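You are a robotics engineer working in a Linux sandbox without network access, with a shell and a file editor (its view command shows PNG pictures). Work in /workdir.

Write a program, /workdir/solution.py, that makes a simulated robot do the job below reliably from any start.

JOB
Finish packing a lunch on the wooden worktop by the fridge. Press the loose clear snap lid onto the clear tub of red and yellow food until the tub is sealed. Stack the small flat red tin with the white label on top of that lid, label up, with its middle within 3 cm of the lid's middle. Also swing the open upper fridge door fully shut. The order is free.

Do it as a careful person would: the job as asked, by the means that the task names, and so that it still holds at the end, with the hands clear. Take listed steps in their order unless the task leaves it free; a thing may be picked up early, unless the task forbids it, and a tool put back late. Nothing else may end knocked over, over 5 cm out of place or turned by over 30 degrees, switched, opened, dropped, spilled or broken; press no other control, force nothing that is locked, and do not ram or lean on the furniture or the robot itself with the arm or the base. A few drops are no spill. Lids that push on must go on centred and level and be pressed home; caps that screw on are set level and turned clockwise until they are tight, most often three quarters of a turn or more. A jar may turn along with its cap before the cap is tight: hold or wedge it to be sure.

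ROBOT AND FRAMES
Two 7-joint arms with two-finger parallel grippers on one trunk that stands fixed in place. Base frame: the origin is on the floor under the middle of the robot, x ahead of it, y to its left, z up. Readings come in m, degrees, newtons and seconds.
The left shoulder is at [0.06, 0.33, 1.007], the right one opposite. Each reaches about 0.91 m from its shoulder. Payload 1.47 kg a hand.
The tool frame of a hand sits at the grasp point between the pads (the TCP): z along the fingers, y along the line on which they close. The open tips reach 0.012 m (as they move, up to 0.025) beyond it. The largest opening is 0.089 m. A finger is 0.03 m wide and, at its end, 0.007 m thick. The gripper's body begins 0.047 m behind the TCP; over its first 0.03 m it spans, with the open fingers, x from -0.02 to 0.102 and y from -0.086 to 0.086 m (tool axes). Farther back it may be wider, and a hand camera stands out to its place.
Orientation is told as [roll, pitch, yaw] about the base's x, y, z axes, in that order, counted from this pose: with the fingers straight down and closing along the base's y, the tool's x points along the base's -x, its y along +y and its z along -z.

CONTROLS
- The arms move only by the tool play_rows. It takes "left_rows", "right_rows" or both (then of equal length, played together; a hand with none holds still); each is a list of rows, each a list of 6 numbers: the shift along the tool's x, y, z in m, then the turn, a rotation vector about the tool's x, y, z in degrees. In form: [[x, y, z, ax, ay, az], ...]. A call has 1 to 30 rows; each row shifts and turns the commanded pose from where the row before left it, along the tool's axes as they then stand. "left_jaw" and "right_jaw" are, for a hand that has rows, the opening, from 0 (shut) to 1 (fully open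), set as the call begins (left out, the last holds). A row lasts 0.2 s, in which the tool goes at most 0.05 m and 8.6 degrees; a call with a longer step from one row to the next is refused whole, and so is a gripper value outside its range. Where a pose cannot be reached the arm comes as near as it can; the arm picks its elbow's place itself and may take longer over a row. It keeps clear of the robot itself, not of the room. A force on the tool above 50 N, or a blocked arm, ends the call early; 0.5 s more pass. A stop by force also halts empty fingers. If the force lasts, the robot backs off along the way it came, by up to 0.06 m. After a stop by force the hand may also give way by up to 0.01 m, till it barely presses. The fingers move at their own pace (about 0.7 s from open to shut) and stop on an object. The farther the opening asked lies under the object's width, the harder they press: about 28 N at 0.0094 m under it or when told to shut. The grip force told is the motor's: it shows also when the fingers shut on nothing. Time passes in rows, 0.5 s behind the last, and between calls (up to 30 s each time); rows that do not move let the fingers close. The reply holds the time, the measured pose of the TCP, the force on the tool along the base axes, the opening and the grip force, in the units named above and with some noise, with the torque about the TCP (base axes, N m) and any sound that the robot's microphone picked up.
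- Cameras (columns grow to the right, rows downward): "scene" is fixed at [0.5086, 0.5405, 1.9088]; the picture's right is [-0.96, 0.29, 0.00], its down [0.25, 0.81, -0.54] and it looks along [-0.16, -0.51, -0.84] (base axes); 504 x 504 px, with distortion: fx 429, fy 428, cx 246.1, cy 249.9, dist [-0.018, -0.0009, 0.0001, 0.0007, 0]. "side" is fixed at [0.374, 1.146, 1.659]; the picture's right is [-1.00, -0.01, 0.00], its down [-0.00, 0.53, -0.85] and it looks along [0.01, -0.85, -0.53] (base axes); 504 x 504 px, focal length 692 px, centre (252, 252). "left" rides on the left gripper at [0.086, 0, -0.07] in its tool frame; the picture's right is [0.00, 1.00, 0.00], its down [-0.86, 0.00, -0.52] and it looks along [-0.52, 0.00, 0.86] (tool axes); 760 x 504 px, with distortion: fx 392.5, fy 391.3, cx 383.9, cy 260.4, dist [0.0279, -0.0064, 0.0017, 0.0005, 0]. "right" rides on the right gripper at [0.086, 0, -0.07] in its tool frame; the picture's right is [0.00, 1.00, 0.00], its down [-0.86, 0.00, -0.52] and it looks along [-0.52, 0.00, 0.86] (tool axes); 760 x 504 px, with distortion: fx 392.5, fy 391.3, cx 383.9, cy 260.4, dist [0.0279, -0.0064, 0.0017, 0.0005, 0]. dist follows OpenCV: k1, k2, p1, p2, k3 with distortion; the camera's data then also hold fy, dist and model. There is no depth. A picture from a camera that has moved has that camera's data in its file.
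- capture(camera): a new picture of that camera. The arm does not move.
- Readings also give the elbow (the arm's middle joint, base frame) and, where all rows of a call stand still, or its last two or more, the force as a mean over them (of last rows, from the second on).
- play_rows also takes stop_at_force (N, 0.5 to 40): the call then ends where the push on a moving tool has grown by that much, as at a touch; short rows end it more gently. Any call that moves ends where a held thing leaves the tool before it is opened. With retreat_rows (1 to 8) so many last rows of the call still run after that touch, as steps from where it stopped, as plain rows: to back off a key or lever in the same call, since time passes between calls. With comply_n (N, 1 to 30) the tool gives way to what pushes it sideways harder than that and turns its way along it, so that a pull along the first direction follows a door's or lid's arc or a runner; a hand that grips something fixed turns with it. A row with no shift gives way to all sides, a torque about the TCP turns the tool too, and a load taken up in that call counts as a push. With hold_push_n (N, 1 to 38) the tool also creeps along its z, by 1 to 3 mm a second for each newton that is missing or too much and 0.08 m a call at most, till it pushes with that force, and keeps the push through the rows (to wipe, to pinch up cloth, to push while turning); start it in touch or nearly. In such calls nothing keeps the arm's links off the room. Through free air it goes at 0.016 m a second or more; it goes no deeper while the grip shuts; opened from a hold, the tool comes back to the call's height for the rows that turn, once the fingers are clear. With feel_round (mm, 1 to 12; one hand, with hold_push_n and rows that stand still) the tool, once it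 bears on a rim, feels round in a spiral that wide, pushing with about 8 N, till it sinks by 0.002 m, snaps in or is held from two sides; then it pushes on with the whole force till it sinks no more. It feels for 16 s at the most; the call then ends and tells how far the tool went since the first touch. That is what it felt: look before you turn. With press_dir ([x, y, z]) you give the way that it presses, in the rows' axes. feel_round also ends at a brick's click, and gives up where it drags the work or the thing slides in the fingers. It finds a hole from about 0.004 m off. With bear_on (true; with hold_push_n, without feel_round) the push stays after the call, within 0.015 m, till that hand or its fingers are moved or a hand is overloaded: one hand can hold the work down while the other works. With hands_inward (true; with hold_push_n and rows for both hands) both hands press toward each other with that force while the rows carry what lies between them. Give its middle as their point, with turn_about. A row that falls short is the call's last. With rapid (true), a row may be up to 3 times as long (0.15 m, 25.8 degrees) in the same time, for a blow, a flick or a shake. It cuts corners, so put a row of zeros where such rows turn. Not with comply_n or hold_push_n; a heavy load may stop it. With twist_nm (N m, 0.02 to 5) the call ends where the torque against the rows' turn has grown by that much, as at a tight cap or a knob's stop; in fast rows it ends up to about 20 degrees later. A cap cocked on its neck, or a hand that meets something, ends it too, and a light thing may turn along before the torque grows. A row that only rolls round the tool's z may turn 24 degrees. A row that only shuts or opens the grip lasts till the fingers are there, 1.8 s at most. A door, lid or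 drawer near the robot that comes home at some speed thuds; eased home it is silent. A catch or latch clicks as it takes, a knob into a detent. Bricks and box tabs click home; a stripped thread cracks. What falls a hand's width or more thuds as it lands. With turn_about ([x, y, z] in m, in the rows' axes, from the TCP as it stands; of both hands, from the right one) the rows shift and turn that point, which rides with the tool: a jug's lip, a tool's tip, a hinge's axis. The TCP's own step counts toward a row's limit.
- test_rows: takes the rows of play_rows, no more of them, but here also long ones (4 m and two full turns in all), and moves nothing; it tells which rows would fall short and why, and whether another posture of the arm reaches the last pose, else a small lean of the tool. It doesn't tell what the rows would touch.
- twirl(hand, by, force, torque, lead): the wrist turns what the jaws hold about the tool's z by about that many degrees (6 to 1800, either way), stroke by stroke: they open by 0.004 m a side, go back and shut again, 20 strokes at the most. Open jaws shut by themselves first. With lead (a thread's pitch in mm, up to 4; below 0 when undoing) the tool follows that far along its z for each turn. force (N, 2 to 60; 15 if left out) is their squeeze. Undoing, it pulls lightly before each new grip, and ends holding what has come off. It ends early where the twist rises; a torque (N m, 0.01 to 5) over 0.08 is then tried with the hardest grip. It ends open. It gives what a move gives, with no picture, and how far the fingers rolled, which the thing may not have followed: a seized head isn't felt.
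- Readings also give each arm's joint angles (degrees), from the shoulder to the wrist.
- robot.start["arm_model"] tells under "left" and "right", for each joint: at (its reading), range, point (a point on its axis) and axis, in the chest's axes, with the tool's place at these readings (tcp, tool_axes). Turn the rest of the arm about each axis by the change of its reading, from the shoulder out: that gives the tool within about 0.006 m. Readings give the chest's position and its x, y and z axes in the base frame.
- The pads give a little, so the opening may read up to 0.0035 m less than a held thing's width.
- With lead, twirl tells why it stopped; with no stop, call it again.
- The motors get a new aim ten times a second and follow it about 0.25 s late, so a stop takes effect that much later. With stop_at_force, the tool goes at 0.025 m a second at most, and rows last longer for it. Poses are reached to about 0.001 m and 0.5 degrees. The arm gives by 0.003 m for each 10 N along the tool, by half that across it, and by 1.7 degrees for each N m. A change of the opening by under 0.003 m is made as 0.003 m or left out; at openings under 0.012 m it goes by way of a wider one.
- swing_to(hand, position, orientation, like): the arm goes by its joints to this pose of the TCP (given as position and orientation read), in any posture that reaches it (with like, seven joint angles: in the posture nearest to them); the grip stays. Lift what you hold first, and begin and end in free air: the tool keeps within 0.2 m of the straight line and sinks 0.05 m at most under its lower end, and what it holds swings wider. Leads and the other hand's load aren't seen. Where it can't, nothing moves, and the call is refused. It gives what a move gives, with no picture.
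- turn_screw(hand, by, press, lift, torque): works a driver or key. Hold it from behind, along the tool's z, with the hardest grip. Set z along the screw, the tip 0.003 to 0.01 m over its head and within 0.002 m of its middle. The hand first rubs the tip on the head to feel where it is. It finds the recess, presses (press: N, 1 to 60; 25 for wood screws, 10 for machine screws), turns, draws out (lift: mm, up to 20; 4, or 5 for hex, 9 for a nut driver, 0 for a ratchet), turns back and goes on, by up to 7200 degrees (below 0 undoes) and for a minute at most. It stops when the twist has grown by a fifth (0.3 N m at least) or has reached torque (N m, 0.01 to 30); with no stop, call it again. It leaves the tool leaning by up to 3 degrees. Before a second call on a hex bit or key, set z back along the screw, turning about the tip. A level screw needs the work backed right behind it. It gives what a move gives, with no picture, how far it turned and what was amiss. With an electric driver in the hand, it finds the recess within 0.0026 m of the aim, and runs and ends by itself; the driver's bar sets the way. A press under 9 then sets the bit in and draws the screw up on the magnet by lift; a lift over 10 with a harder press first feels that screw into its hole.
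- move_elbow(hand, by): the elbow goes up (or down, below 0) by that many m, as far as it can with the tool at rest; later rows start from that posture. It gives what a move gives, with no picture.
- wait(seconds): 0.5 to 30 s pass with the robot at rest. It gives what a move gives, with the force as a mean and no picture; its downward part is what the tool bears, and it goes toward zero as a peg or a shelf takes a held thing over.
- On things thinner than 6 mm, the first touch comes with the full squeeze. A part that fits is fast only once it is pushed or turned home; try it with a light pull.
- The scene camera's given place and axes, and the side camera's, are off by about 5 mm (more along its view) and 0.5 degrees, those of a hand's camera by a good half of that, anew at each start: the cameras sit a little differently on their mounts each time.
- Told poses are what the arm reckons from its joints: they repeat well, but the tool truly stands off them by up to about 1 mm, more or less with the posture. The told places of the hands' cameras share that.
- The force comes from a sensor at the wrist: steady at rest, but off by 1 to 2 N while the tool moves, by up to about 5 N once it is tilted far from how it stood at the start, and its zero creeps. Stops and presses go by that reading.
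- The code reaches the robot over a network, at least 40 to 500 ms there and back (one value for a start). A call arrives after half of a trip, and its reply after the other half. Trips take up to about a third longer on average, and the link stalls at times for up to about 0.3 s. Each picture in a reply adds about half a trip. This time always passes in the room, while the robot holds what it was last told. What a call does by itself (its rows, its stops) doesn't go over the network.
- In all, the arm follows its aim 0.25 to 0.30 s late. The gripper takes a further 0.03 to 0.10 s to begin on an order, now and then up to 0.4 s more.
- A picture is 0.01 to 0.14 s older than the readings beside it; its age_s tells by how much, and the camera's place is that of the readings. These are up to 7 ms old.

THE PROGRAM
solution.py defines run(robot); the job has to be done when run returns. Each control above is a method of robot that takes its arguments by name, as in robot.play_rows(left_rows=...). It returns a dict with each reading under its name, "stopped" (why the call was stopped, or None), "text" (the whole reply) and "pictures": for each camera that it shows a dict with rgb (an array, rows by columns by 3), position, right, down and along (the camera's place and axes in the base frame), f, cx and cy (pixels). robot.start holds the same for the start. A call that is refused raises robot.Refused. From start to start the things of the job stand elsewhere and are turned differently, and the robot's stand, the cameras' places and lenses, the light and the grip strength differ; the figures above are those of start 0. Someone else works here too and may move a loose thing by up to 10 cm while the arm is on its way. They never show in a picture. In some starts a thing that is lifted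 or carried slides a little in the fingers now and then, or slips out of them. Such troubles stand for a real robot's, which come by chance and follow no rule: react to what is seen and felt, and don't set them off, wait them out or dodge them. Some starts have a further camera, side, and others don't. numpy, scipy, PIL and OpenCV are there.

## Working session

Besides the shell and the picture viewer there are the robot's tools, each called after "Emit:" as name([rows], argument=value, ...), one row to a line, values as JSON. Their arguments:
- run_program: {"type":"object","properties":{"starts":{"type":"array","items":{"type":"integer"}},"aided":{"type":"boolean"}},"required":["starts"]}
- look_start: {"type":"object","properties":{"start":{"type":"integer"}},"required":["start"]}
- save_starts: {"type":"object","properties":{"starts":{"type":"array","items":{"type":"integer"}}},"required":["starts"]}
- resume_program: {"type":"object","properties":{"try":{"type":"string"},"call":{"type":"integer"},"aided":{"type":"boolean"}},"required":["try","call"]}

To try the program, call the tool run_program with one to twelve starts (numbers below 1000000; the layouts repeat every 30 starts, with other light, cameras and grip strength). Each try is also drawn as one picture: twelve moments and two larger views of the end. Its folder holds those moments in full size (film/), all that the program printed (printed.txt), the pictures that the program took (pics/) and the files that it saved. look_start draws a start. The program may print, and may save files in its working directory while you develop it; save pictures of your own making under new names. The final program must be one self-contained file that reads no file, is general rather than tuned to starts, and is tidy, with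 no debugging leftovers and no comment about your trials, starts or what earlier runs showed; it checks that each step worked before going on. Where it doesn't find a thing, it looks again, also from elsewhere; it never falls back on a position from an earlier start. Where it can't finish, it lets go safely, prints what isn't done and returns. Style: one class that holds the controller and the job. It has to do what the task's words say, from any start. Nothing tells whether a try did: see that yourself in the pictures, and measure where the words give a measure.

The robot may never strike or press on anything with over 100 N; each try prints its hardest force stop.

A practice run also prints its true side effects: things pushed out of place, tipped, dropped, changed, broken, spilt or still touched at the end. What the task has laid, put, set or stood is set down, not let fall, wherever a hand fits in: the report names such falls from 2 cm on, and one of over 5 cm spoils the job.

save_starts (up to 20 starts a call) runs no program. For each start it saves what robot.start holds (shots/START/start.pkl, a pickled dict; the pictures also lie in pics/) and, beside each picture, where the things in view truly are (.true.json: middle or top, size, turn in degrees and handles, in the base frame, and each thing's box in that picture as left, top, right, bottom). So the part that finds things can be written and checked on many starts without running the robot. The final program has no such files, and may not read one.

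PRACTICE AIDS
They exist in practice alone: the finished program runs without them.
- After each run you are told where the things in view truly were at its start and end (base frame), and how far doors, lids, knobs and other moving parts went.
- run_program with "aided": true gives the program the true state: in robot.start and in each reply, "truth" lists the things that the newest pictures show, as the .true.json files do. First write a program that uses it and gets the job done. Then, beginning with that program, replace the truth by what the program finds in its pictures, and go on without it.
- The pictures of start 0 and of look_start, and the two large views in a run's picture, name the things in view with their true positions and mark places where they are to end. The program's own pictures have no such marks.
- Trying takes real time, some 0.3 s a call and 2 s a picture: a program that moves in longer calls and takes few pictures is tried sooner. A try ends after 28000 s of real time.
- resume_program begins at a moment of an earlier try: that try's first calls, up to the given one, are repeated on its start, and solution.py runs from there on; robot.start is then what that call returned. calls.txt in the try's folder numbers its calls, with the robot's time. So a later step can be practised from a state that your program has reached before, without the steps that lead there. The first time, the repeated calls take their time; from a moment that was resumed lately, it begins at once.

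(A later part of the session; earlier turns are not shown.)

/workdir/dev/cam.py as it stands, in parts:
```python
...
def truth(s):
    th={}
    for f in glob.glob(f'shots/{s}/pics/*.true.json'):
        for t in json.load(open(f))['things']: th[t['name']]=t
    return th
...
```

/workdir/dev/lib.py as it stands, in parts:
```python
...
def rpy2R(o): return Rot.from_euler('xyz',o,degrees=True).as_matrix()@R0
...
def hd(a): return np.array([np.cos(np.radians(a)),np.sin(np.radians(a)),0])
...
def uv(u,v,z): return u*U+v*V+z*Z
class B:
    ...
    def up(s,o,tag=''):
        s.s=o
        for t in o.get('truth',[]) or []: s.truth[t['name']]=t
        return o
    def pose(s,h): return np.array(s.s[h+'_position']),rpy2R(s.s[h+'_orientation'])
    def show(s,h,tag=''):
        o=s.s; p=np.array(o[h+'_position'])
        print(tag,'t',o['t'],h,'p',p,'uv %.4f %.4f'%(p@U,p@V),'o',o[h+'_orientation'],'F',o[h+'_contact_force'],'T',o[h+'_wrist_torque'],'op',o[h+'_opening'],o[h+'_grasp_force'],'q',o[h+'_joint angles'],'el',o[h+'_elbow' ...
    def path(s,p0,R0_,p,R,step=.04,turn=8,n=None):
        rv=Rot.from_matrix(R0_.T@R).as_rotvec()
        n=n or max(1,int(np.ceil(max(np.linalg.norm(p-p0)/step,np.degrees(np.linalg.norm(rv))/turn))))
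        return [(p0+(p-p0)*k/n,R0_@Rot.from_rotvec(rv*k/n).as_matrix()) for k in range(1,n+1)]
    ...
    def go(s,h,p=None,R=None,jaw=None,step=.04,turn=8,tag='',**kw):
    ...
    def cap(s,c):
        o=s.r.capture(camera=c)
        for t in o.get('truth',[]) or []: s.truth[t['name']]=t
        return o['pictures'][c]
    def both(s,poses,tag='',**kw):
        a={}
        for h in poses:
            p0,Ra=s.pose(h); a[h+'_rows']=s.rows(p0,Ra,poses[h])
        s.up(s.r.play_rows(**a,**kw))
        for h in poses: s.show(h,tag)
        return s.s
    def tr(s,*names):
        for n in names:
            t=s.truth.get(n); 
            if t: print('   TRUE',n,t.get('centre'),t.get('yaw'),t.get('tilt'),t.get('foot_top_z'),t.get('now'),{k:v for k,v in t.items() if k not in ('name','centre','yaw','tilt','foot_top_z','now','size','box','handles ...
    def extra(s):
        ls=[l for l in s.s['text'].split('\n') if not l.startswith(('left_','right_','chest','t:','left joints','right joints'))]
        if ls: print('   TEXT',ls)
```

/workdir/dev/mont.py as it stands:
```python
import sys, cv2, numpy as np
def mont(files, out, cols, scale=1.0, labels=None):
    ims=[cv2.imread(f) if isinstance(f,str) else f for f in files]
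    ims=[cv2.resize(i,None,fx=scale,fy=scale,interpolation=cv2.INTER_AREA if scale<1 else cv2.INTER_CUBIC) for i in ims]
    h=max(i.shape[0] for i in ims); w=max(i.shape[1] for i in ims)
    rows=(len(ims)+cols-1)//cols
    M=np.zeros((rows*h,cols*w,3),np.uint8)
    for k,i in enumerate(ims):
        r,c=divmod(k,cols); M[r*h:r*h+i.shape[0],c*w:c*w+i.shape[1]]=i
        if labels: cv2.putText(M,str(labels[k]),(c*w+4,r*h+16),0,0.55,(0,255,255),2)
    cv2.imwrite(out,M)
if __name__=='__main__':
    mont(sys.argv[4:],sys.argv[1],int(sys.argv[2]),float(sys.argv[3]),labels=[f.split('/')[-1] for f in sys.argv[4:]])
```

```bash
cd /workdir; head -14 runs/009_start0/printed.txt | cut -c1-330;  P=runs/009_start0/pics; F=($(ls $P/*.png | grep -v 000_)); echo ${F[@]}; python3 dev/mont.py v/a.png 3 0.7 ${F[0]} ${F[1]} ${F[2]} ${F[3]} ${F[5]} ${F[8]} ${F[10]} ${F[11]} ${F[12]} ${F[13]} ${F[14]} ${F[15]}
```

```text
 t 1.2 right p [ 0.2523 -0.6707  1.19  ] uv -0.2959 -0.6527 o [0.2, 0.0, 20.0] F [0.1, -0.2, 0.2] T [0.03, 0.01, 0.0] op 0.0888 0.1 q [-54.4, -12.0, -5.1, 92.5, -1.0, 99.6, 100.4] el [0.05, -0.3251, 1.3041]   {}
 t 3.1 right p [ 0.3223 -0.6943  1.1703] uv -0.2630 -0.7188 o [-0.4, -20.0, 35.1] F [0.2, -0.2, 0.0] T [0.03, 0.02, 0.02] op 0.0888 0.1 q [-54.1, -2.0, -11.0, 87.5, 19.6, 97.2, 81.9] el [0.0759, -0.3691, 1.302]   {}
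 t 4.7 right p [ 0.4026 -0.6859  1.1565] uv -0.2003 -0.7697 o [0.1, -47.8, 40.2] F [0.3, 0.2, 0.6] T [-0.08, 0.09, 0.01] op 0.0 19.0 q [-56.6, 8.6, -12.7, 86.2, 47.3, 101.2, 73.2] el [0.102, -0.4149, 1.2889]   {}
touch t 8.5 right p [ 0.4081 -0.622   1.1566] uv -0.1513 -0.7284 o [0.2, -47.8, 39.6] F [0.3, -0.1, 0.2] T [0.0, 0.04, 0.03] op 0.0 18.6 q [-52.7, -3.6, -10.5, 100.9, 45.8, 94.5, 76.0] el [0.0719, -0.3621, 1.303] STOP stopped in row 8 (right hand): the force on the tool changed by as much as was asked; the commanded pose now lie
   TEXT ["stopped in row 8 (right hand): the force on the tool changed by as much as was asked; the commanded pose now lies on the row's line, as far along as the tool got"]
   TRUE fridge door [0.671, -0.613, 1.262] None None None 33.2 {}
push 25 t 13.1 right p [ 0.4281 -0.531   1.1562] uv -0.0728 -0.6782 o [-0.3, -48.5, 40.2] F [0.5, -1.0, -0.3] T [-0.01, 0.06, 0.04] op 0.0 19.5 q [-48.4, -16.9, -4.8, 115.5, 47.2, 86.2, 81.6] el [0.0329, -0.307, 1.3029]   {}
   TRUE fridge door [0.686, -0.569, 1.262] None None None 23.8 {}
push 15 t 17.7 right p [ 0.4645 -0.4442  1.1567] uv 0.0144 -0.6425 o [-0.1, -47.8, 40.2] F [0.4, -0.6, 0.0] T [0.02, 0.04, 0.05] op 0.0 18.9 q [-43.9, -24.5, 3.7, 122.7, 50.0, 77.6, 89.9] el [0.009, -0.2761, 1.295]   {}
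   TRUE fridge door [0.71, -0.524, 1.262] None None None 13.8 {}
push 6 t 21.9 right p [ 0.5099 -0.3734  1.1567] uv 0.0965 -0.6246 o [0.3, -48.2, 39.8] F [-0.3, -0.6, 0.1] T [0.01, 0.07, 0.08] op 0.0 18.4 q [-39.7, -25.0, 12.2, 123.9, 53.8, 68.7, 96.9] el [0.0071, -0.2721, 1.294]   {}
   TRUE fridge door [0.738, -0.488, 1.262] None None None 4.8 {}
push 2 t 24.6 right p [ 0.5328 -0.3453  1.1563] uv 0.1326 -0.6209 o [-0.1, -47.8, 40.1] F [0.6, -0.3, 0.3] T [0.0, 0.07, 0.07] op 0.0 18.5 q [-40.1, -23.5, 17.8, 122.5, 55.0, 64.8, 99.7] el [0.0159, -0.272, 1.296]   {'heard': 'click'}
   TEXT ['heard: click']
runs/009_start0/pics/002_right.png runs/009_start0/pics/004_right.png runs/009_start0/pics/006_right.png runs/009_start0/pics/009_right.png runs/009_start0/pics/011_right.png runs/009_start0/pics/014_right.png runs/009_start0/pics/016_right.png runs/009_start0/pics/019_right.png runs/009_start0/pics/021_right.png runs/009_start0/pics/023_right.png runs/009_start0/pics/026_right.png runs/009_start0/pics/027_scene.png runs/009_start0/pics/028_side.png runs/009_start0/pics/030_right.png runs/009_start0/pics/032_right.png
```

View /workdir/v/a.png

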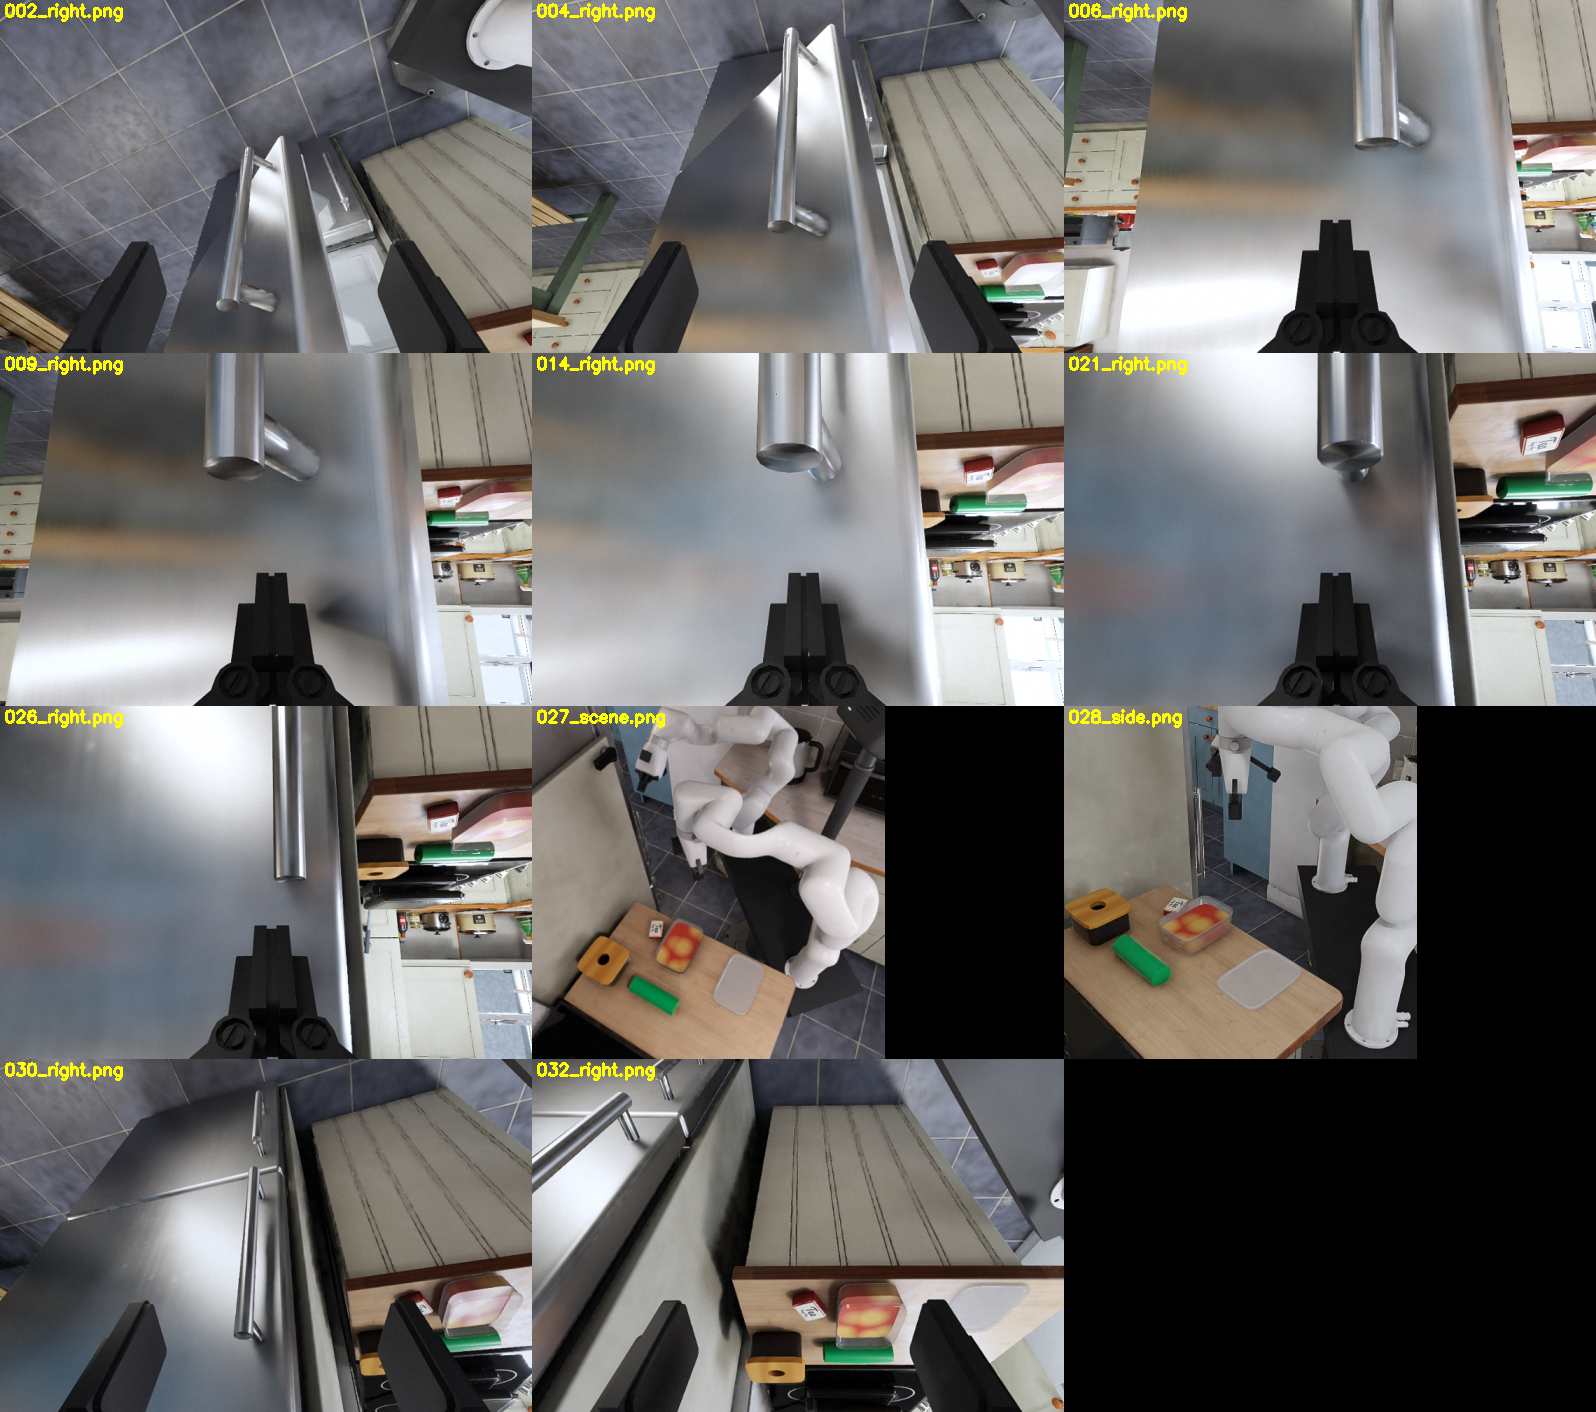

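```bash
cd /workdir; tail -4 runs/009_start0/calls.txt; cat > dev/e5.py <<'E'
def run(robot):
    b=B(robot)
    np.set_printoptions(precision=4,suppress=True,linewidth=200)
    L=uv(.4695,0,0); 
    RL=rpy2R([0,0,225]); 
    RR=Rot.from_rotvec(V*np.radians(-20)).as_matrix()@rpy2R([0,0,135])
    print(RR)
    b.go('left',[.39,.25,1.1],rpy2R([0,0,110]))
    b.go('left',L+U*(.0915+.015+.006)+1.0*Z,RL,jaw=.5)
    b.go('right',L-U*(.0915+.05)+1.05*Z,RR,jaw=0)
    tipR=L-U*(.0915+.005+.006)+.9035*Z
    b.go('right',tipR-RR[:,2]*.0246+.03*Z)
    b.go('left',L+U*(.0915+.015+.006)+.925*Z,RL,step=.01)
    b.go('right',tipR-RR[:,2]*.0246,RR,step=.01)
    b.cap('left'); b.cap('right'); b.cap('side'); b.tr('lid')
    z=[[0,0,0,0,0,0]]*10
    b.up(robot.play_rows(left_rows=z,right_rows=z,hands_inward=True,hold_push_n=6)); b.show('left','sq'); b.show('right','sq'); b.extra()
    b.up(robot.wait(seconds=1)); b.show('left','w'); b.show('right','w')
    b.cap('left'); b.cap('right'); b.tr('lid')
    def mv(d,n,**kw):
        b.both({h:b.path(*b.pose(h),b.pose(h)[0]+d,b.pose(h)[1],n=n) for h in ('left','right')},tag='mv',**kw); b.extra()
    mv(.015*Z,5); b.cap('left'); b.tr('lid')
    mv(.055*Z,8); b.cap('left'); b.cap('right'); b.cap('side'); b.tr('lid')
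    mv(-.1*V,10); b.cap('left'); b.tr('lid')
E
cat dev/kin.py dev/lib.py dev/e5.py > solution.py
```

```text
25 32.5 s play_rows
26 32.7 s capture
27 34.6 s play_rows
28 34.7 s capture
```

Emit:
resume_program(try="009_start0", call=27, aided=true)

```text
start 0: the program ran to its end; ended at 64 s after 21 calls; force stops 1, the hardest at 53 N; side effects: food tub/cap is still touched; picture: runs/010_start0/film.png
truly, at the start (base frame, m): fridge door middle [0.669, -0.622, 1.262], turned to 35.0 degrees (shut 0.0, open 112.0); food tub middle [0.486, 0.165, 0.927], turned -132.0 degrees; tea tin middle [0.55, 0.073, 0.913], turned 70.0 degrees; lid middle [0.332, 0.332, 0.905], turned 45.0 degrees; caddy lid middle [0.732, 0.152, 0.968], turned 45.0 degrees; bin bag roll middle [0.605, 0.293, 0.922], turned 135.0 degrees
truly, at the end (base frame, m): fridge door middle [0.755, -0.471, 1.262], turned to 0.0 degrees (shut 0.0, open 112.0); food tub middle [0.486, 0.165, 0.927], turned -132.0 degrees; tea tin middle [0.55, 0.073, 0.913], turned 70.0 degrees; lid middle [0.402, 0.261, 0.974], turned 45.0 degrees; bin bag roll middle [0.605, 0.293, 0.922], turned 135.0 degrees; caddy lid middle [0.732, 0.152, 0.968], turned 45.0 degrees; tea bag caddy middle [0.732, 0.152, 0.931], turned 45.0 degrees; minute timer knob middle [0.493, 0.674, 0.889], turned to 0.0 degrees (shut 0.0, open 300.0)
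truly, parts that move: fridge door turns from 0 (shut) to 112 (open) degrees: 35 at the start, 0 to 35 on the way, 0 at the end; utensil unit middle drawer slides from 0 (shut) to 384 (open) mm: 0 at the start, 0 to 0 on the way, 0 at the end; minute timer knob turns from 0 (shut) to 300 (open) degrees: 0 at the start, 0 to 0 on the way, 0 at the end
.6, 5.3, 0.0] T [0.13, -0.07, -0.06] op 0.0445 0.1 q [-12.9, -19.7, 0.3, 143.9, 0.2, 55.3, 32.2] el [0.012, 0.3189, 1.301]   {}
sq t 54.5 right p [0.2579 0.2582 0.9264] uv 0.3649 0.0002 o [-19.6, 0.3, 135.1] F [-4.3, -5.3, 1.3] T [-0.14, 0.13, -0.05] op 0.0 22.2 q [-49.2, -43.0, 109.5, 101.9, 42.7, 48.6, 92.4] el [-0.0421, -0.137, 1.209]   {}
   TEXT ['stops so far: 1, the hardest at 53 N']
w t 56.2 left p [0.4071 0.4074 0.9259] uv 0.5759 0.0002 o [0.3, 0.4, -135.0] F [4.6, 4.9, 0.0] T [0.11, -0.05, -0.05] op 0.0445 0.1 q [-12.9, -19.7, 0.3, 143.9, 0.2, 55.3, 32.2] el [0.012, 0.3189, 1.301]   {}
w t 56.2 right p [0.2578 0.2581 0.9259] uv 0.3648 0.0002 o [-19.5, 0.3, 135.1] F [-4.5, -5.5, 2.1] T [-0.08, 0.12, -0.02] op 0.0 22.8 q [-49.2, -43.0, 109.5, 101.9, 42.7, 48.6, 92.4] el [-0.0421, -0.137, 1.209]   {}
   TRUE lid [0.332, 0.332, 0.905] 45.0 0 [0.9, 0.911] None {}
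mv t 58.2 left p [0.4068 0.4075 0.9412] uv 0.5758 0.0005 o [0.4, 0.4, -135.1] F [3.7, 4.7, -0.2] T [0.08, -0.12, -0.1] op 0.0445 0.4 q [-12.9, -20.9, 0.3, 142.3, 0.2, 58.1, 32.1] el [0.006, 0.3169, 1.2989]   {}
mv t 58.2 right p [0.2574 0.2579 0.9391] uv 0.3644 0.0004 o [-19.5, 0.4, 135.1] F [-3.8, -4.9, 0.2] T [-0.05, 0.1, -0.06] op 0.0 22.8 q [-48.6, -42.5, 108.2, 100.9, 41.7, 50.2, 93.0] el [-0.0411, -0.1401, 1.212]   {}
   TEXT ['stops so far: 1, the hardest at 53 N']
   TRUE lid [0.332, 0.332, 0.919] 45.0 1 [0.913, 0.926] None {}
mv t 60.7 left p [0.4061 0.4075 0.9956] uv 0.5753 0.0010 o [0.4, 0.4, -134.9] F [4.6, 4.5, -0.3] T [0.08, -0.09, 0.01] op 0.0445 0.1 q [-12.9, -23.9, 0.2, 135.6, 0.2, 67.8, 32.3] el [-0.009, 0.314, 1.2958]   {}
mv t 60.7 right p [0.2569 0.2576 0.9946] uv 0.3638 0.0005 o [-19.5, 0.4, 135.2] F [-4.3, -4.2, 0.2] T [-0.13, 0.14, 0.01] op 0.0 22.9 q [-47.3, -40.0, 103.5, 96.1, 37.9, 57.2, 94.7] el [-0.037, -0.1501, 1.223]   {}
   TEXT ['stops so far: 1, the hardest at 53 N']
   TRUE lid [0.331, 0.332, 0.975] 45.0 1 [0.969, 0.98] None {}
mv t 63.9 left p [0.4767 0.3361 0.9947] uv 0.5747 -0.0994 o [0.3, 0.3, -135.0] F [3.1, 3.4, 0.1] T [0.08, -0.08, -0.02] op 0.0445 0.2 q [-8.8, -11.5, 7.4, 124.6, 1.6, 66.4, 42.8] el [0.0539, 0.3219, 1.304]   {}
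mv t 63.9 right p [0.3274 0.1863 0.9943] uv 0.3632 -0.0998 o [-19.6, 0.3, 135.2] F [-2.7, -3.5, 0.4] T [-0.06, 0.14, 0.05] op 0.0 22.2 q [-45.2, -33.4, 96.8, 107.5, 36.7, 52.2, 84.5] el [-0.0201, -0.175, 1.2481]   {}
   TEXT ['stops so far: 1, the hardest at 53 N']
   TRUE lid [0.402, 0.261, 0.974] 45.0 1 [0.968, 0.98] None {}
```

```bash
cd /workdir; head -14 runs/010_start0/printed.txt | cut -c1-250;  P=runs/010_start0/pics; F=($(ls $P/*.png | grep -v 000_)); echo ${F[@]}; python3 dev/mont.py v/a.png 3 0.8 ${F[@]: -10:2} ${F[@]: -7:1} ${F[@]: -4:4} runs/010_start0/film/11*; tail -3 runs/010_start0/calls.txt
```

```text
[[ 0.7071 -0.6645  0.2418]
 [-0.7071 -0.6645  0.2418]
 [-0.     -0.342  -0.9397]]
 t 38.0 left p [0.3898 0.2502 1.1   ] uv 0.4525 -0.0987 o [0.0, 0.2, 110.1] F [-0.1, 0.0, 0.0] T [0.01, 0.0, 0.0] op 0.0888 0.0 q [15.9, -26.6, -1.8, 120.5, -0.6, 86.0, -55.6] el [-0.0209, 0.3549, 1.2919]   {}
 t 41.7 left p [0.4127 0.4118 1.    ] uv 0.5830 -0.0006 o [-0.4, 0.1, -134.8] F [-0.1, 0.1, 0.0] T [-0.01, -0.01, 0.01] op 0.0445 0.1 q [-13.3, -22.0, 0.4, 133.2, -0.2, 68.9, 32.4] el [0.001, 0.316, 1.298]   {}
 t 45.5 right p [0.2327 0.2317 1.0517] uv 0.3284 -0.0007 o [-20.2, -0.4, 135.1] F [0.2, -0.3, 0.0] T [0.04, 0.03, 0.02] op 0.0 23.0 q [-35.8, -43.7, 86.9, 97.4, 43.5, 66.6, 91.9] el [-0.0721, -0.1702, 1.2209]   {}
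 t 47.6 right p [0.2528 0.2542 0.9572] uv 0.3585 0.0010 o [-20.2, -0.4, 135.1] F [0.3, -0.1, -0.1] T [0.01, 0.03, 0.02] op 0.0 22.2 q [-45.4, -42.0, 104.3, 101.8, 42.5, 51.6, 92.5] el [-0.0482, -0.1481, 1.216]   {}
 t 49.9 left p [0.4116 0.4116 0.9246] uv 0.5821 -0.0000 o [0.2, -0.1, -135.0] F [-0.1, -0.2, 0.2] T [0.03, -0.02, 0.0] op 0.0445 0.0 q [-13.1, -18.2, -0.1, 142.7, 0.3, 55.4, 31.6] el [0.0202, 0.321, 1.3021]   {}
 t 51.3 right p [0.2535 0.2525 0.9256] uv 0.3578 -0.0007 o [-19.9, 0.3, 135.1] F [0.5, 0.1, 0.3] T [-0.02, 0.08, 0.03] op 0.0 22.9 q [-47.2, -42.3, 108.5, 103.9, 42.5, 47.5, 92.5] el [-0.046, -0.1419, 1.212]   {}
   TRUE lid [0.332, 0.332, 0.905] 45.0 0 [0.9, 0.909] None {}
sq t 54.5 left p [0.4071 0.4073 0.9258] uv 0.5759 0.0001 o [0.3, 0.4, -135.0] F [4.6, 5.3, 0.0] T [0.13, -0.07, -0.06] op 0.0445 0.1 q [-12.9, -19.7, 0.3, 143.9, 0.2, 55.3, 32.2] el [0.012, 0.3189, 1.301]   {}
sq t 54.5 right p [0.2579 0.2582 0.9264] uv 0.3649 0.0002 o [-19.6, 0.3, 135.1] F [-4.3, -5.3, 1.3] T [-0.14, 0.13, -0.05] op 0.0 22.2 q [-49.2, -43.0, 109.5, 101.9, 42.7, 48.6, 92.4] el [-0.0421, -0.137, 1.209]   {}
   TEXT ['stops so far: 1, the hardest at 53 N']
w t 56.2 left p [0.4071 0.4074 0.9259] uv 0.5759 0.0002 o [0.3, 0.4, -135.0] F [4.6, 4.9, 0.0] T [0.11, -0.05, -0.05] op 0.0445 0.1 q [-12.9, -19.7, 0.3, 143.9, 0.2, 55.3, 32.2] el [0.012, 0.3189, 1.301]   {}
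runs/010_start0/pics/042_left.png runs/010_start0/pics/043_right.png runs/010_start0/pics/044_side.png runs/010_start0/pics/047_left.png runs/010_start0/pics/048_right.png runs/010_start0/pics/051_left.png runs/010_start0/pics/053_left.png runs/010_start0/pics/054_right.png runs/010_start0/pics/055_side.png runs/010_start0/pics/058_left.png
46 61.2 s capture
47 63.9 s play_rows
48 64.0 s capture
```

View /workdir/v/a.png

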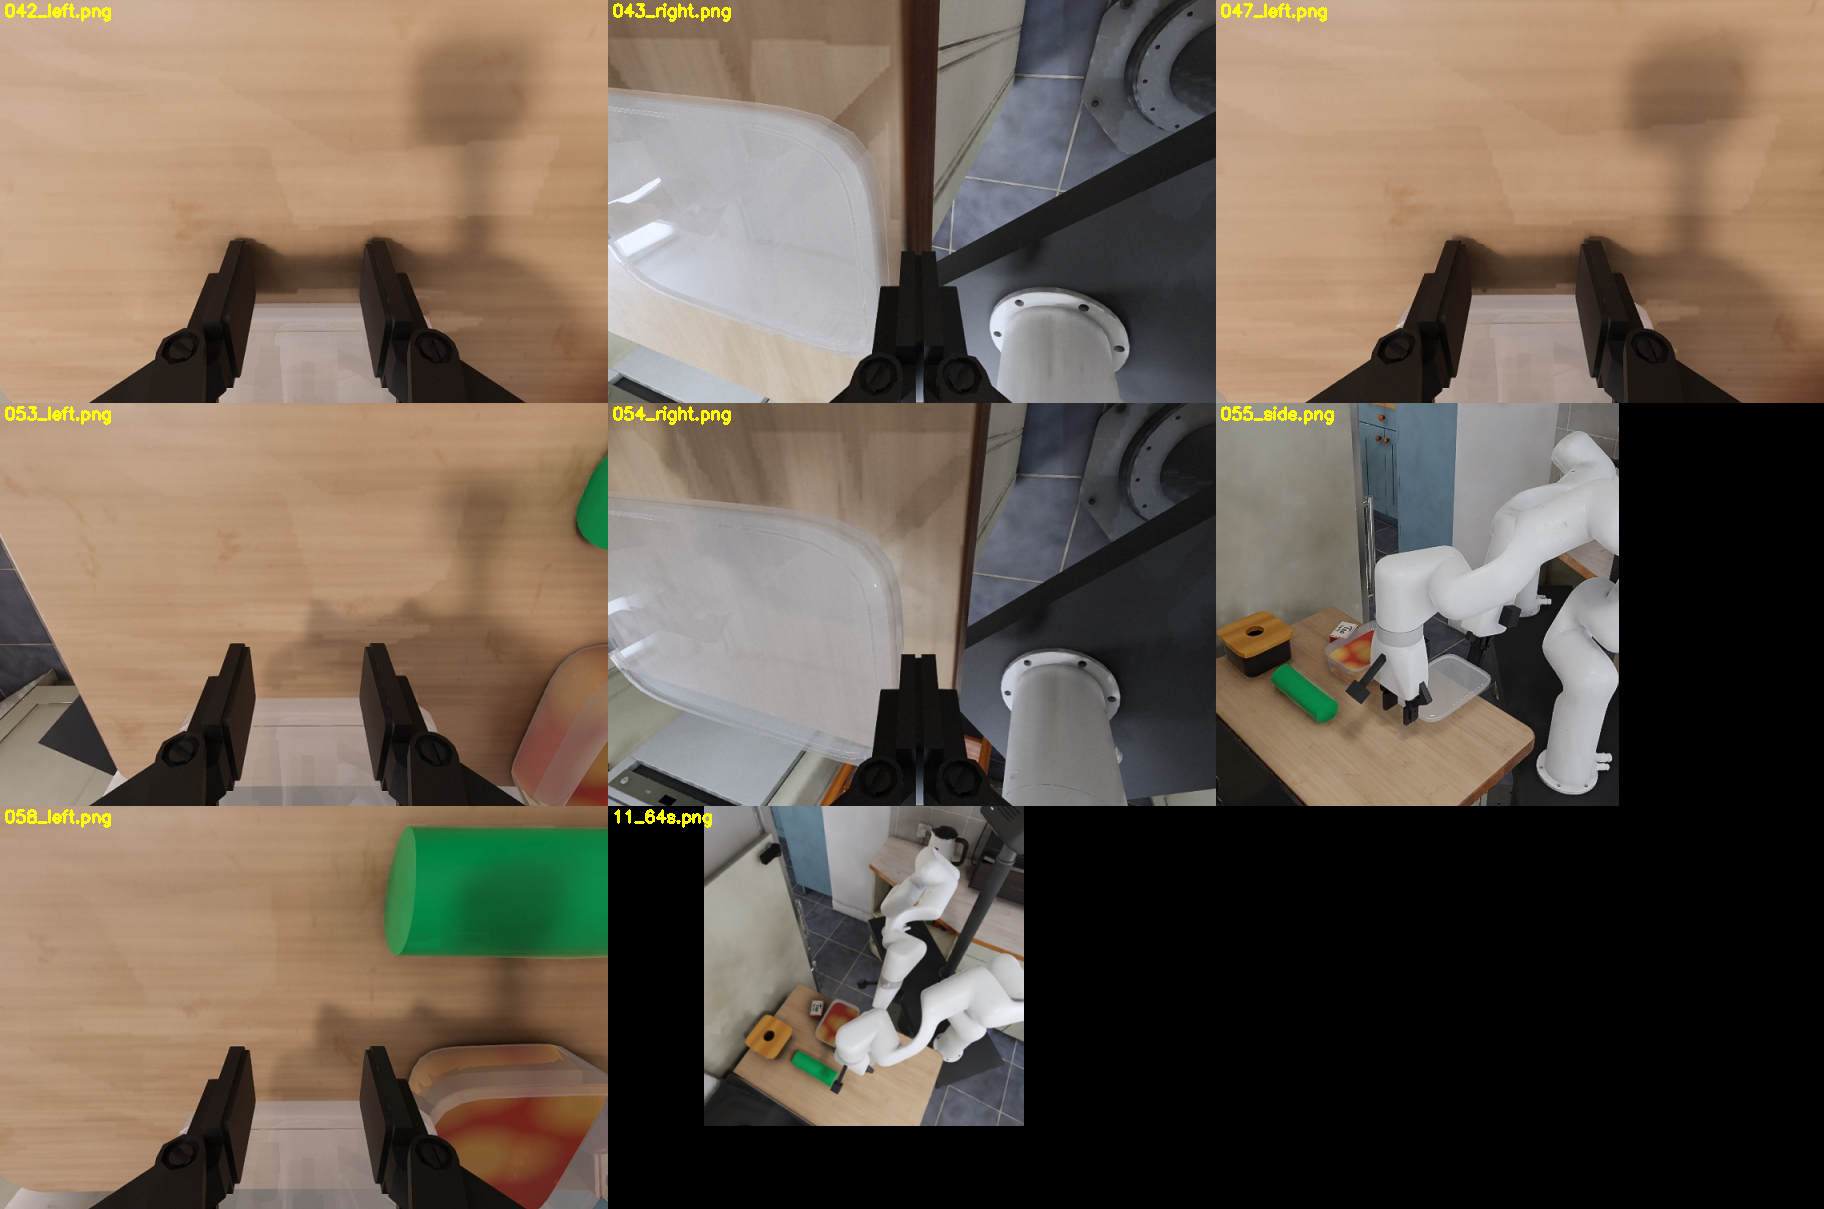

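```bash
cd /workdir; cat > dev/e6.py <<'E'
OFF=np.array([0.0,0.0,0]); DY=0
def run(robot):
    b=B(robot); H=('left','right')
    np.set_printoptions(precision=4,suppress=True,linewidth=200)
    b.cap('side'); b.cap('scene')
    def rigid(c,d,ang,n,**kw):
        ps={}
        for h in H:
            p,R=b.pose(h); ps[h]=[]
            for k in range(1,n+1):
                Q=Rot.from_euler('z',ang*k/n,degrees=True).as_matrix(); ps[h].append((c+d*k/n+Q@(p-c),Q@R))
        b.both(ps,tag='mv',**kw); b.extra()
    c=np.array(b.truth['lid']['centre']); T=np.array(b.truth['food tub']['centre'])+OFF; T[2]=c[2]
    rigid(c,T-c,3+DY,12); b.cap('left'); b.cap('right'); b.cap('side'); b.tr('lid','food tub')
    rigid(c,-.012*Z,0,4); b.cap('left'); b.tr('lid')
    rigid(c,-.016*Z,0,16,stop_at_force=3); b.cap('left'); b.cap('right'); b.cap('side'); b.tr('lid','food tub')
    a=hd(48+DY)
    b.both({'left':b.path(*b.pose('left'),b.pose('left')[0]+.01*a,b.pose('left')[1],n=4),'right':b.path(*b.pose('right'),b.pose('right')[0]-.01*a,b.pose('right')[1],n=4)}); b.extra()
    b.cap('left'); b.cap('right'); b.cap('side'); b.tr('lid','food tub')
    b.go('right',b.pose('right')[0]-.1*U+.1*Z)
    b.go('right',[.28,-.15,1.12])
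    b.go('left',b.pose('left')[0]+.06*Z)
    T[2]=1.0
    b.go('left',T,rpy2R([0,0,138]),jaw=0); b.cap('left')
    b.go('left',T-.03*Z,step=.002,stop_at_force=2); b.extra()
    z=[[0,0,0,0,0,0]]*8
    for f in (5,10,15,20,25,30,38):
        b.up(robot.play_rows(left_rows=z,hold_push_n=f)); b.show('left','press %d'%f); b.extra(); b.cap('side'); b.tr('lid')
    b.go('left',T); b.cap('left'); b.cap('side'); b.tr('lid','food tub')
    b.go('left',T-.03*Z,step=.002,stop_at_force=2); b.extra()
    b.go('left',T+.1*Z)
E
cat dev/kin.py dev/lib.py dev/e6.py > solution.py
```

```text
(no output)
```

Emit:
resume_program(try="010_start0", call=47, aided=true)

```text
start 0: the program ran to its end; ended at 106 s after 41 calls; force stops 0; side effects: none; picture: runs/011_start0/film.png
truly, at the start (base frame, m): fridge door middle [0.669, -0.622, 1.262], turned to 35.0 degrees (shut 0.0, open 112.0); food tub middle [0.486, 0.165, 0.927], turned -132.0 degrees; tea tin middle [0.55, 0.073, 0.913], turned 70.0 degrees; lid middle [0.332, 0.332, 0.905], turned 45.0 degrees; caddy lid middle [0.732, 0.152, 0.968], turned 45.0 degrees; bin bag roll middle [0.605, 0.293, 0.922], turned 135.0 degrees
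truly, at the end (base frame, m): fridge door middle [0.755, -0.471, 1.262], turned to 0.0 degrees (shut 0.0, open 112.0); food tub middle [0.486, 0.164, 0.927], turned -132.0 degrees; tea tin middle [0.55, 0.073, 0.913], turned 70.0 degrees; lid middle [0.486, 0.164, 0.952], turned 48.0 degrees; bin bag roll middle [0.605, 0.293, 0.922], turned 135.0 degrees; caddy lid middle [0.732, 0.152, 0.968], turned 45.0 degrees; tea bag caddy middle [0.732, 0.152, 0.931], turned 45.0 degrees
truly, parts that move: fridge door turns from 0 (shut) to 112 (open) degrees: 35 at the start, 0 to 35 on the way, 0 at the end; contact grill dial turns from 0 (shut) to 160 (open) degrees: 0 at the start, 0 to 0 on the way, 0 at the end; grill knob turns from 0 (shut) to 160 (open) degrees: -0 at the start, -0 to -0 on the way, -0 at the end; utensil unit middle drawer slides from 0 (shut) to 384 (open) mm: 0 at the start, 0 to 0 on the way, 0 at the end; minute timer knob turns from 0 (shut) to 300 (open) degrees: 0 at the start, 0 to 0 on the way, 0 at the end
.0 0 [0.949, 0.958] None {}
press 20 t 95.2 left p [0.4874 0.165  0.9821] uv 0.4613 -0.2280 o [-0.3, 0.3, 137.9] F [-6.1, 2.5, 20.0] T [0.14, 0.23, 0.0] op 0.0 21.1 q [2.4, -3.0, 18.4, 117.8, 0.9, 64.7, -21.7] el [0.0929, 0.3121, 1.3021]   {}
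   TEXT ['stops so far: 1, the hardest at 53 N']
   TRUE lid [0.486, 0.164, 0.953] 48.0 0 [0.948, 0.958] None {}
press 25 t 97.6 left p [0.4876 0.1649 0.9819] uv 0.4614 -0.2282 o [-0.3, 0.4, 137.9] F [-8.4, 3.3, 25.2] T [0.18, 0.3, 0.0] op 0.0 21.6 q [2.4, -3.0, 18.4, 117.8, 0.9, 64.6, -21.7] el [0.0942, 0.3119, 1.3021]   {}
   TEXT ['stops so far: 1, the hardest at 53 N']
   TRUE lid [0.487, 0.164, 0.953] 48.0 0 [0.948, 0.958] None {}
press 30 t 100.1 left p [0.4875 0.1649 0.981 ] uv 0.4613 -0.2281 o [-0.4, 0.4, 137.9] F [-10.8, 4.1, 30.5] T [0.22, 0.36, 0.0] op 0.0 22.1 q [2.5, -3.0, 18.4, 118.0, 0.8, 64.4, -21.6] el [0.0942, 0.3119, 1.3021]   {'heard': 'snap'}
   TEXT ['heard: snap', 'stops so far: 1, the hardest at 53 N']
   TRUE lid [0.486, 0.164, 0.952] 48.0 0 [0.947, 0.957] None {}
press 38 t 102.5 left p [0.4877 0.1648 0.9809] uv 0.4614 -0.2283 o [-0.5, 0.4, 137.9] F [-14.4, 5.4, 38.8] T [0.29, 0.48, 0.0] op 0.0 22.0 q [2.5, -2.9, 18.4, 118.0, 0.7, 64.3, -21.5] el [0.0942, 0.3119, 1.3021]   {}
   TEXT ['stops so far: 1, the hardest at 53 N']
   TRUE lid [0.487, 0.164, 0.952] 48.0 0 [0.947, 0.957] None {}
 t 103.5 left p [0.4868 0.1651 0.9813] uv 0.4610 -0.2275 o [-0.2, 0.4, 137.9] F [2.1, -0.4, 7.4] T [0.04, -0.01, -0.01] op 0.0 22.3 q [2.5, -3.3, 18.2, 118.2, 1.1, 64.5, -21.9] el [0.0919, 0.312, 1.302]   {}
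   TRUE lid [0.486, 0.164, 0.952] 48.0 0 [0.947, 0.957] None {}
   TRUE food tub [0.486, 0.164, 0.927] -132.0 0 [0.9, 0.953] None {}
 t 105.0 left p [0.4861 0.1655 0.9814] uv 0.4608 -0.2267 o [-0.2, 0.4, 137.9] F [1.1, -0.4, 1.9] T [0.03, -0.01, 0.0] op 0.0 21.8 q [2.5, -3.5, 18.2, 118.4, 1.2, 64.5, -21.9] el [0.091, 0.312, 1.3019] STOP stopped in row 2 (left hand): the force on the tool changed by as much as was asked; the commanded pose now lies on the row's line, as far along as the tool got {}
   TEXT ['stops so far: 1, the hardest at 53 N', "stopped in row 2 (left hand): the force on the tool changed by as much as was asked; the commanded pose now lies on the row's line, as far along as the tool got"]
 t 106.3 left p [0.4857 0.165  1.0998] uv 0.4601 -0.2268 o [0.0, 0.1, 137.9] F [0.3, -0.2, 0.0] T [0.03, 0.03, 0.0] op 0.0 15.4 q [2.7, -4.3, 17.7, 99.7, 1.3, 84.3, -22.0] el [0.087, 0.3131, 1.303]   {}
```

```bash
cd /workdir; cut -c1-170 runs/011_start0/printed.txt | grep -v "stops so far: 1, the hardest at 53 N'\]"
```

```text
mv t 67.4 left p [0.5562 0.2444 0.9951] uv 0.5661 -0.2205 o [0.2, 0.1, -132.0] F [2.9, 2.6, 0.1] T [0.05, -0.04, 0.09] op 0.0445 0.4 q [-3.3, 5.4, 13.6, 106.0, -1.3, 68.5
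mv t 67.4 right p [0.4153 0.0867 0.9945] uv 0.3550 -0.2324 o [-19.7, 0.1, 138.2] F [-2.9, -2.5, 0.1] T [-0.03, 0.04, 0.02] op 0.0 22.8 q [-46.3, -22.8, 88.5, 116.7, 32.6,
   TRUE lid [0.486, 0.165, 0.974] 48.0 1 [0.968, 0.98] None {}
   TRUE food tub [0.486, 0.165, 0.927] -132.0 0 [0.9, 0.953] None {}
mv t 69.4 left p [0.5565 0.2443 0.9831] uv 0.5663 -0.2208 o [0.3, 0.0, -132.0] F [2.4, 1.8, 0.4] T [0.06, -0.06, 0.09] op 0.0445 0.1 q [-3.3, 5.9, 13.6, 107.5, -1.4, 66.5
mv t 69.4 right p [0.416  0.086  0.9829] uv 0.3550 -0.2333 o [-19.8, 0.1, 138.2] F [-2.3, -1.8, 0.1] T [-0.03, 0.05, 0.03] op 0.0 22.3 q [-47.8, -22.8, 90.5, 117.9, 33.4,
   TRUE lid [0.486, 0.165, 0.962] 48.0 1 [0.956, 0.968] None {}
mv t 72.4 left p [0.5564 0.2447 0.9759] uv 0.5665 -0.2204 o [0.4, 0.3, -131.8] F [1.7, 1.5, 0.3] T [0.08, -0.05, 0.0] op 0.0445 0.3 q [-3.2, 5.9, 13.6, 108.7, -1.5, 65.1,
mv t 72.4 right p [0.4162 0.0864 0.9748] uv 0.3554 -0.2332 o [-19.7, 0.1, 138.3] F [-1.6, -1.6, 0.6] T [-0.06, 0.05, 0.02] op 0.0 22.8 q [-48.9, -22.9, 92.1, 118.5, 33.9,
   TEXT ['stops so far: 1, the hardest at 53 N', "stopped in row 11 (right hand): the force on the tool changed by as much as was asked; the commanded pose now lies on th
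   TRUE lid [0.486, 0.165, 0.954] 48.0 1 [0.948, 0.96] None {}
   TRUE food tub [0.486, 0.165, 0.927] -132.0 0 [0.9, 0.953] None {}
 t 74.4 left p [0.5621 0.2509 0.9751] uv 0.5749 -0.2201 o [0.3, 0.1, -131.9] F [-0.2, -0.2, 0.2] T [0.04, -0.03, 0.0] op 0.0445 0.0 q [-3.6, 7.0, 13.2, 107.5, -1.6, 65.4,
 t 74.4 right p [0.4102 0.0796 0.9746] uv 0.3463 -0.2338 o [-19.8, 0.1, 137.8] F [0.2, 0.1, 0.3] T [-0.03, 0.04, 0.01] op 0.0 22.6 q [-44.5, -22.9, 88.0, 120.6, 33.9, 44.
   TRUE lid [0.486, 0.164, 0.953] 48.0 0 [0.949, 0.958] None {}
   TRUE food tub [0.486, 0.165, 0.927] -132.0 0 [0.9, 0.953] None {}
 t 76.5 right p [0.3391 0.0092 1.075 ] uv 0.2463 -0.2333 o [-20.0, 0.1, 137.8] F [-0.2, -0.2, -0.2] T [0.02, -0.03, 0.01] op 0.0 23.3 q [-12.5, -39.4, 48.2, 126.4, 36.8, 
 t 78.3 right p [ 0.2801 -0.15    1.12  ] uv 0.0920 -0.3041 o [-20.0, 0.1, 137.8] F [0.0, 0.3, 0.3] T [-0.05, 0.02, -0.01] op 0.0 22.8 q [-4.0, -59.6, 19.4, 137.5, 29.3, 
 t 79.3 left p [0.5621 0.2504 1.0352] uv 0.5745 -0.2204 o [0.2, 0.0, -132.0] F [0.1, -0.1, -0.1] T [0.02, 0.01, 0.0] op 0.0445 0.1 q [-3.4, 5.7, 13.1, 99.1, -1.2, 75.2, 5
 t 82.4 left p [0.4864 0.1649 1.001 ] uv 0.4605 -0.2273 o [0.0, 0.1, 137.7] F [0.2, 0.1, 0.1] T [-0.01, 0.03, 0.0] op 0.0 16.0 q [2.3, -3.8, 18.3, 115.3, 1.3, 68.2, -22.2
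 t 85.6 left p [0.4868 0.1649 0.9825] uv 0.4608 -0.2276 o [0.1, 0.0, 137.9] F [0.1, -0.2, 0.8] T [0.03, 0.01, 0.01] op 0.0 22.1 q [2.4, -3.0, 18.4, 117.5, 1.1, 65.3, -21.
   TEXT ['stops so far: 1, the hardest at 53 N', "stopped in row 12 (left hand): the force on the tool changed by as much as was asked; the commanded pose now lies on the
press 5 t 87.8 left p [0.4868 0.1648 0.9824] uv 0.4608 -0.2277 o [-0.1, 0.2, 137.9] F [0.0, 0.0, 5.2] T [0.04, 0.02, 0.01] op 0.0 21.8 q [2.4, -3.1, 18.4, 117.7, 1.1, 65.
   TRUE lid [0.486, 0.164, 0.953] 48.0 0 [0.949, 0.958] None {}
press 10 t 90.3 left p [0.4872 0.1648 0.9822] uv 0.4610 -0.2280 o [-0.2, 0.3, 137.9] F [-1.6, 0.9, 10.1] T [0.07, 0.1, 0.01] op 0.0 21.7 q [2.4, -3.1, 18.4, 117.8, 1.0, 6
   TRUE lid [0.486, 0.164, 0.953] 48.0 0 [0.949, 0.958] None {}
press 15 t 92.7 left p [0.4873 0.1648 0.9821] uv 0.4611 -0.2280 o [-0.2, 0.3, 137.9] F [-3.9, 1.7, 15.1] T [0.11, 0.15, 0.0] op 0.0 22.2 q [2.4, -3.1, 18.4, 117.8, 1.0, 6
   TRUE lid [0.486, 0.164, 0.953] 48.0 0 [0.949, 0.958] None {}
press 20 t 95.2 left p [0.4874 0.165  0.9821] uv 0.4613 -0.2280 o [-0.3, 0.3, 137.9] F [-6.1, 2.5, 20.0] T [0.14, 0.23, 0.0] op 0.0 21.1 q [2.4, -3.0, 18.4, 117.8, 0.9, 6
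   TRUE lid [0.486, 0.164, 0.953] 48.0 0 [0.948, 0.958] None {}
press 25 t 97.6 left p [0.4876 0.1649 0.9819] uv 0.4614 -0.2282 o [-0.3, 0.4, 137.9] F [-8.4, 3.3, 25.2] T [0.18, 0.3, 0.0] op 0.0 21.6 q [2.4, -3.0, 18.4, 117.8, 0.9, 64
   TRUE lid [0.487, 0.164, 0.953] 48.0 0 [0.948, 0.958] None {}
press 30 t 100.1 left p [0.4875 0.1649 0.981 ] uv 0.4613 -0.2281 o [-0.4, 0.4, 137.9] F [-10.8, 4.1, 30.5] T [0.22, 0.36, 0.0] op 0.0 22.1 q [2.5, -3.0, 18.4, 118.0, 0.8,
   TRUE lid [0.486, 0.164, 0.952] 48.0 0 [0.947, 0.957] None {}
press 38 t 102.5 left p [0.4877 0.1648 0.9809] uv 0.4614 -0.2283 o [-0.5, 0.4, 137.9] F [-14.4, 5.4, 38.8] T [0.29, 0.48, 0.0] op 0.0 22.0 q [2.5, -2.9, 18.4, 118.0, 0.7,
   TRUE lid [0.487, 0.164, 0.952] 48.0 0 [0.947, 0.957] None {}
 t 103.5 left p [0.4868 0.1651 0.9813] uv 0.4610 -0.2275 o [-0.2, 0.4, 137.9] F [2.1, -0.4, 7.4] T [0.04, -0.01, -0.01] op 0.0 22.3 q [2.5, -3.3, 18.2, 118.2, 1.1, 64.5, 
   TRUE lid [0.486, 0.164, 0.952] 48.0 0 [0.947, 0.957] None {}
   TRUE food tub [0.486, 0.164, 0.927] -132.0 0 [0.9, 0.953] None {}
 t 105.0 left p [0.4861 0.1655 0.9814] uv 0.4608 -0.2267 o [-0.2, 0.4, 137.9] F [1.1, -0.4, 1.9] T [0.03, -0.01, 0.0] op 0.0 21.8 q [2.5, -3.5, 18.2, 118.4, 1.2, 64.5, -2
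   TEXT ['stops so far: 1, the hardest at 53 N', "stopped in row 2 (left hand): the force on the tool changed by as much as was asked; the commanded pose now lies on the 
 t 106.3 left p [0.4857 0.165  1.0998] uv 0.4601 -0.2268 o [0.0, 0.1, 137.9] F [0.3, -0.2, 0.0] T [0.03, 0.03, 0.0] op 0.0 15.4 q [2.7, -4.3, 17.7, 99.7, 1.3, 84.3, -22.0
```

```bash
cd /workdir; cat > dev/e7.py <<'E'
def run(robot):
    b=B(robot); H=('left','right')
    np.set_printoptions(precision=4,suppress=True,linewidth=200)
    L=uv(.4695,0,0)
    b.go('left',L+1.0*Z,rpy2R([0,0,135]),jaw=.9)
    b.go('left',L+.94*Z)
    b.go('left',L+.91*Z,step=.002,stop_at_force=2)
    def mv(d,ang,n,f):
        p,R=b.pose('left'); Q=Rot.from_euler('z',ang,degrees=True).as_matrix()
        b.both({'left':b.path(p,R,p+d,Q@R,n=n)},tag='drag',hold_push_n=f); b.extra(); b.cap('left'); b.tr('lid')
    mv(.05*U+.03*V,0,10,4)
    mv(0*U,45,10,4)
    mv(.03*U,45,10,8)
    mv(-.03*U,-90,14,2.5)
    b.go('left',b.pose('left')[0]+.1*Z); b.cap('left'); b.tr('lid')
E
cat dev/kin.py dev/lib.py dev/e7.py > solution.py
```

```text
(no output)
```

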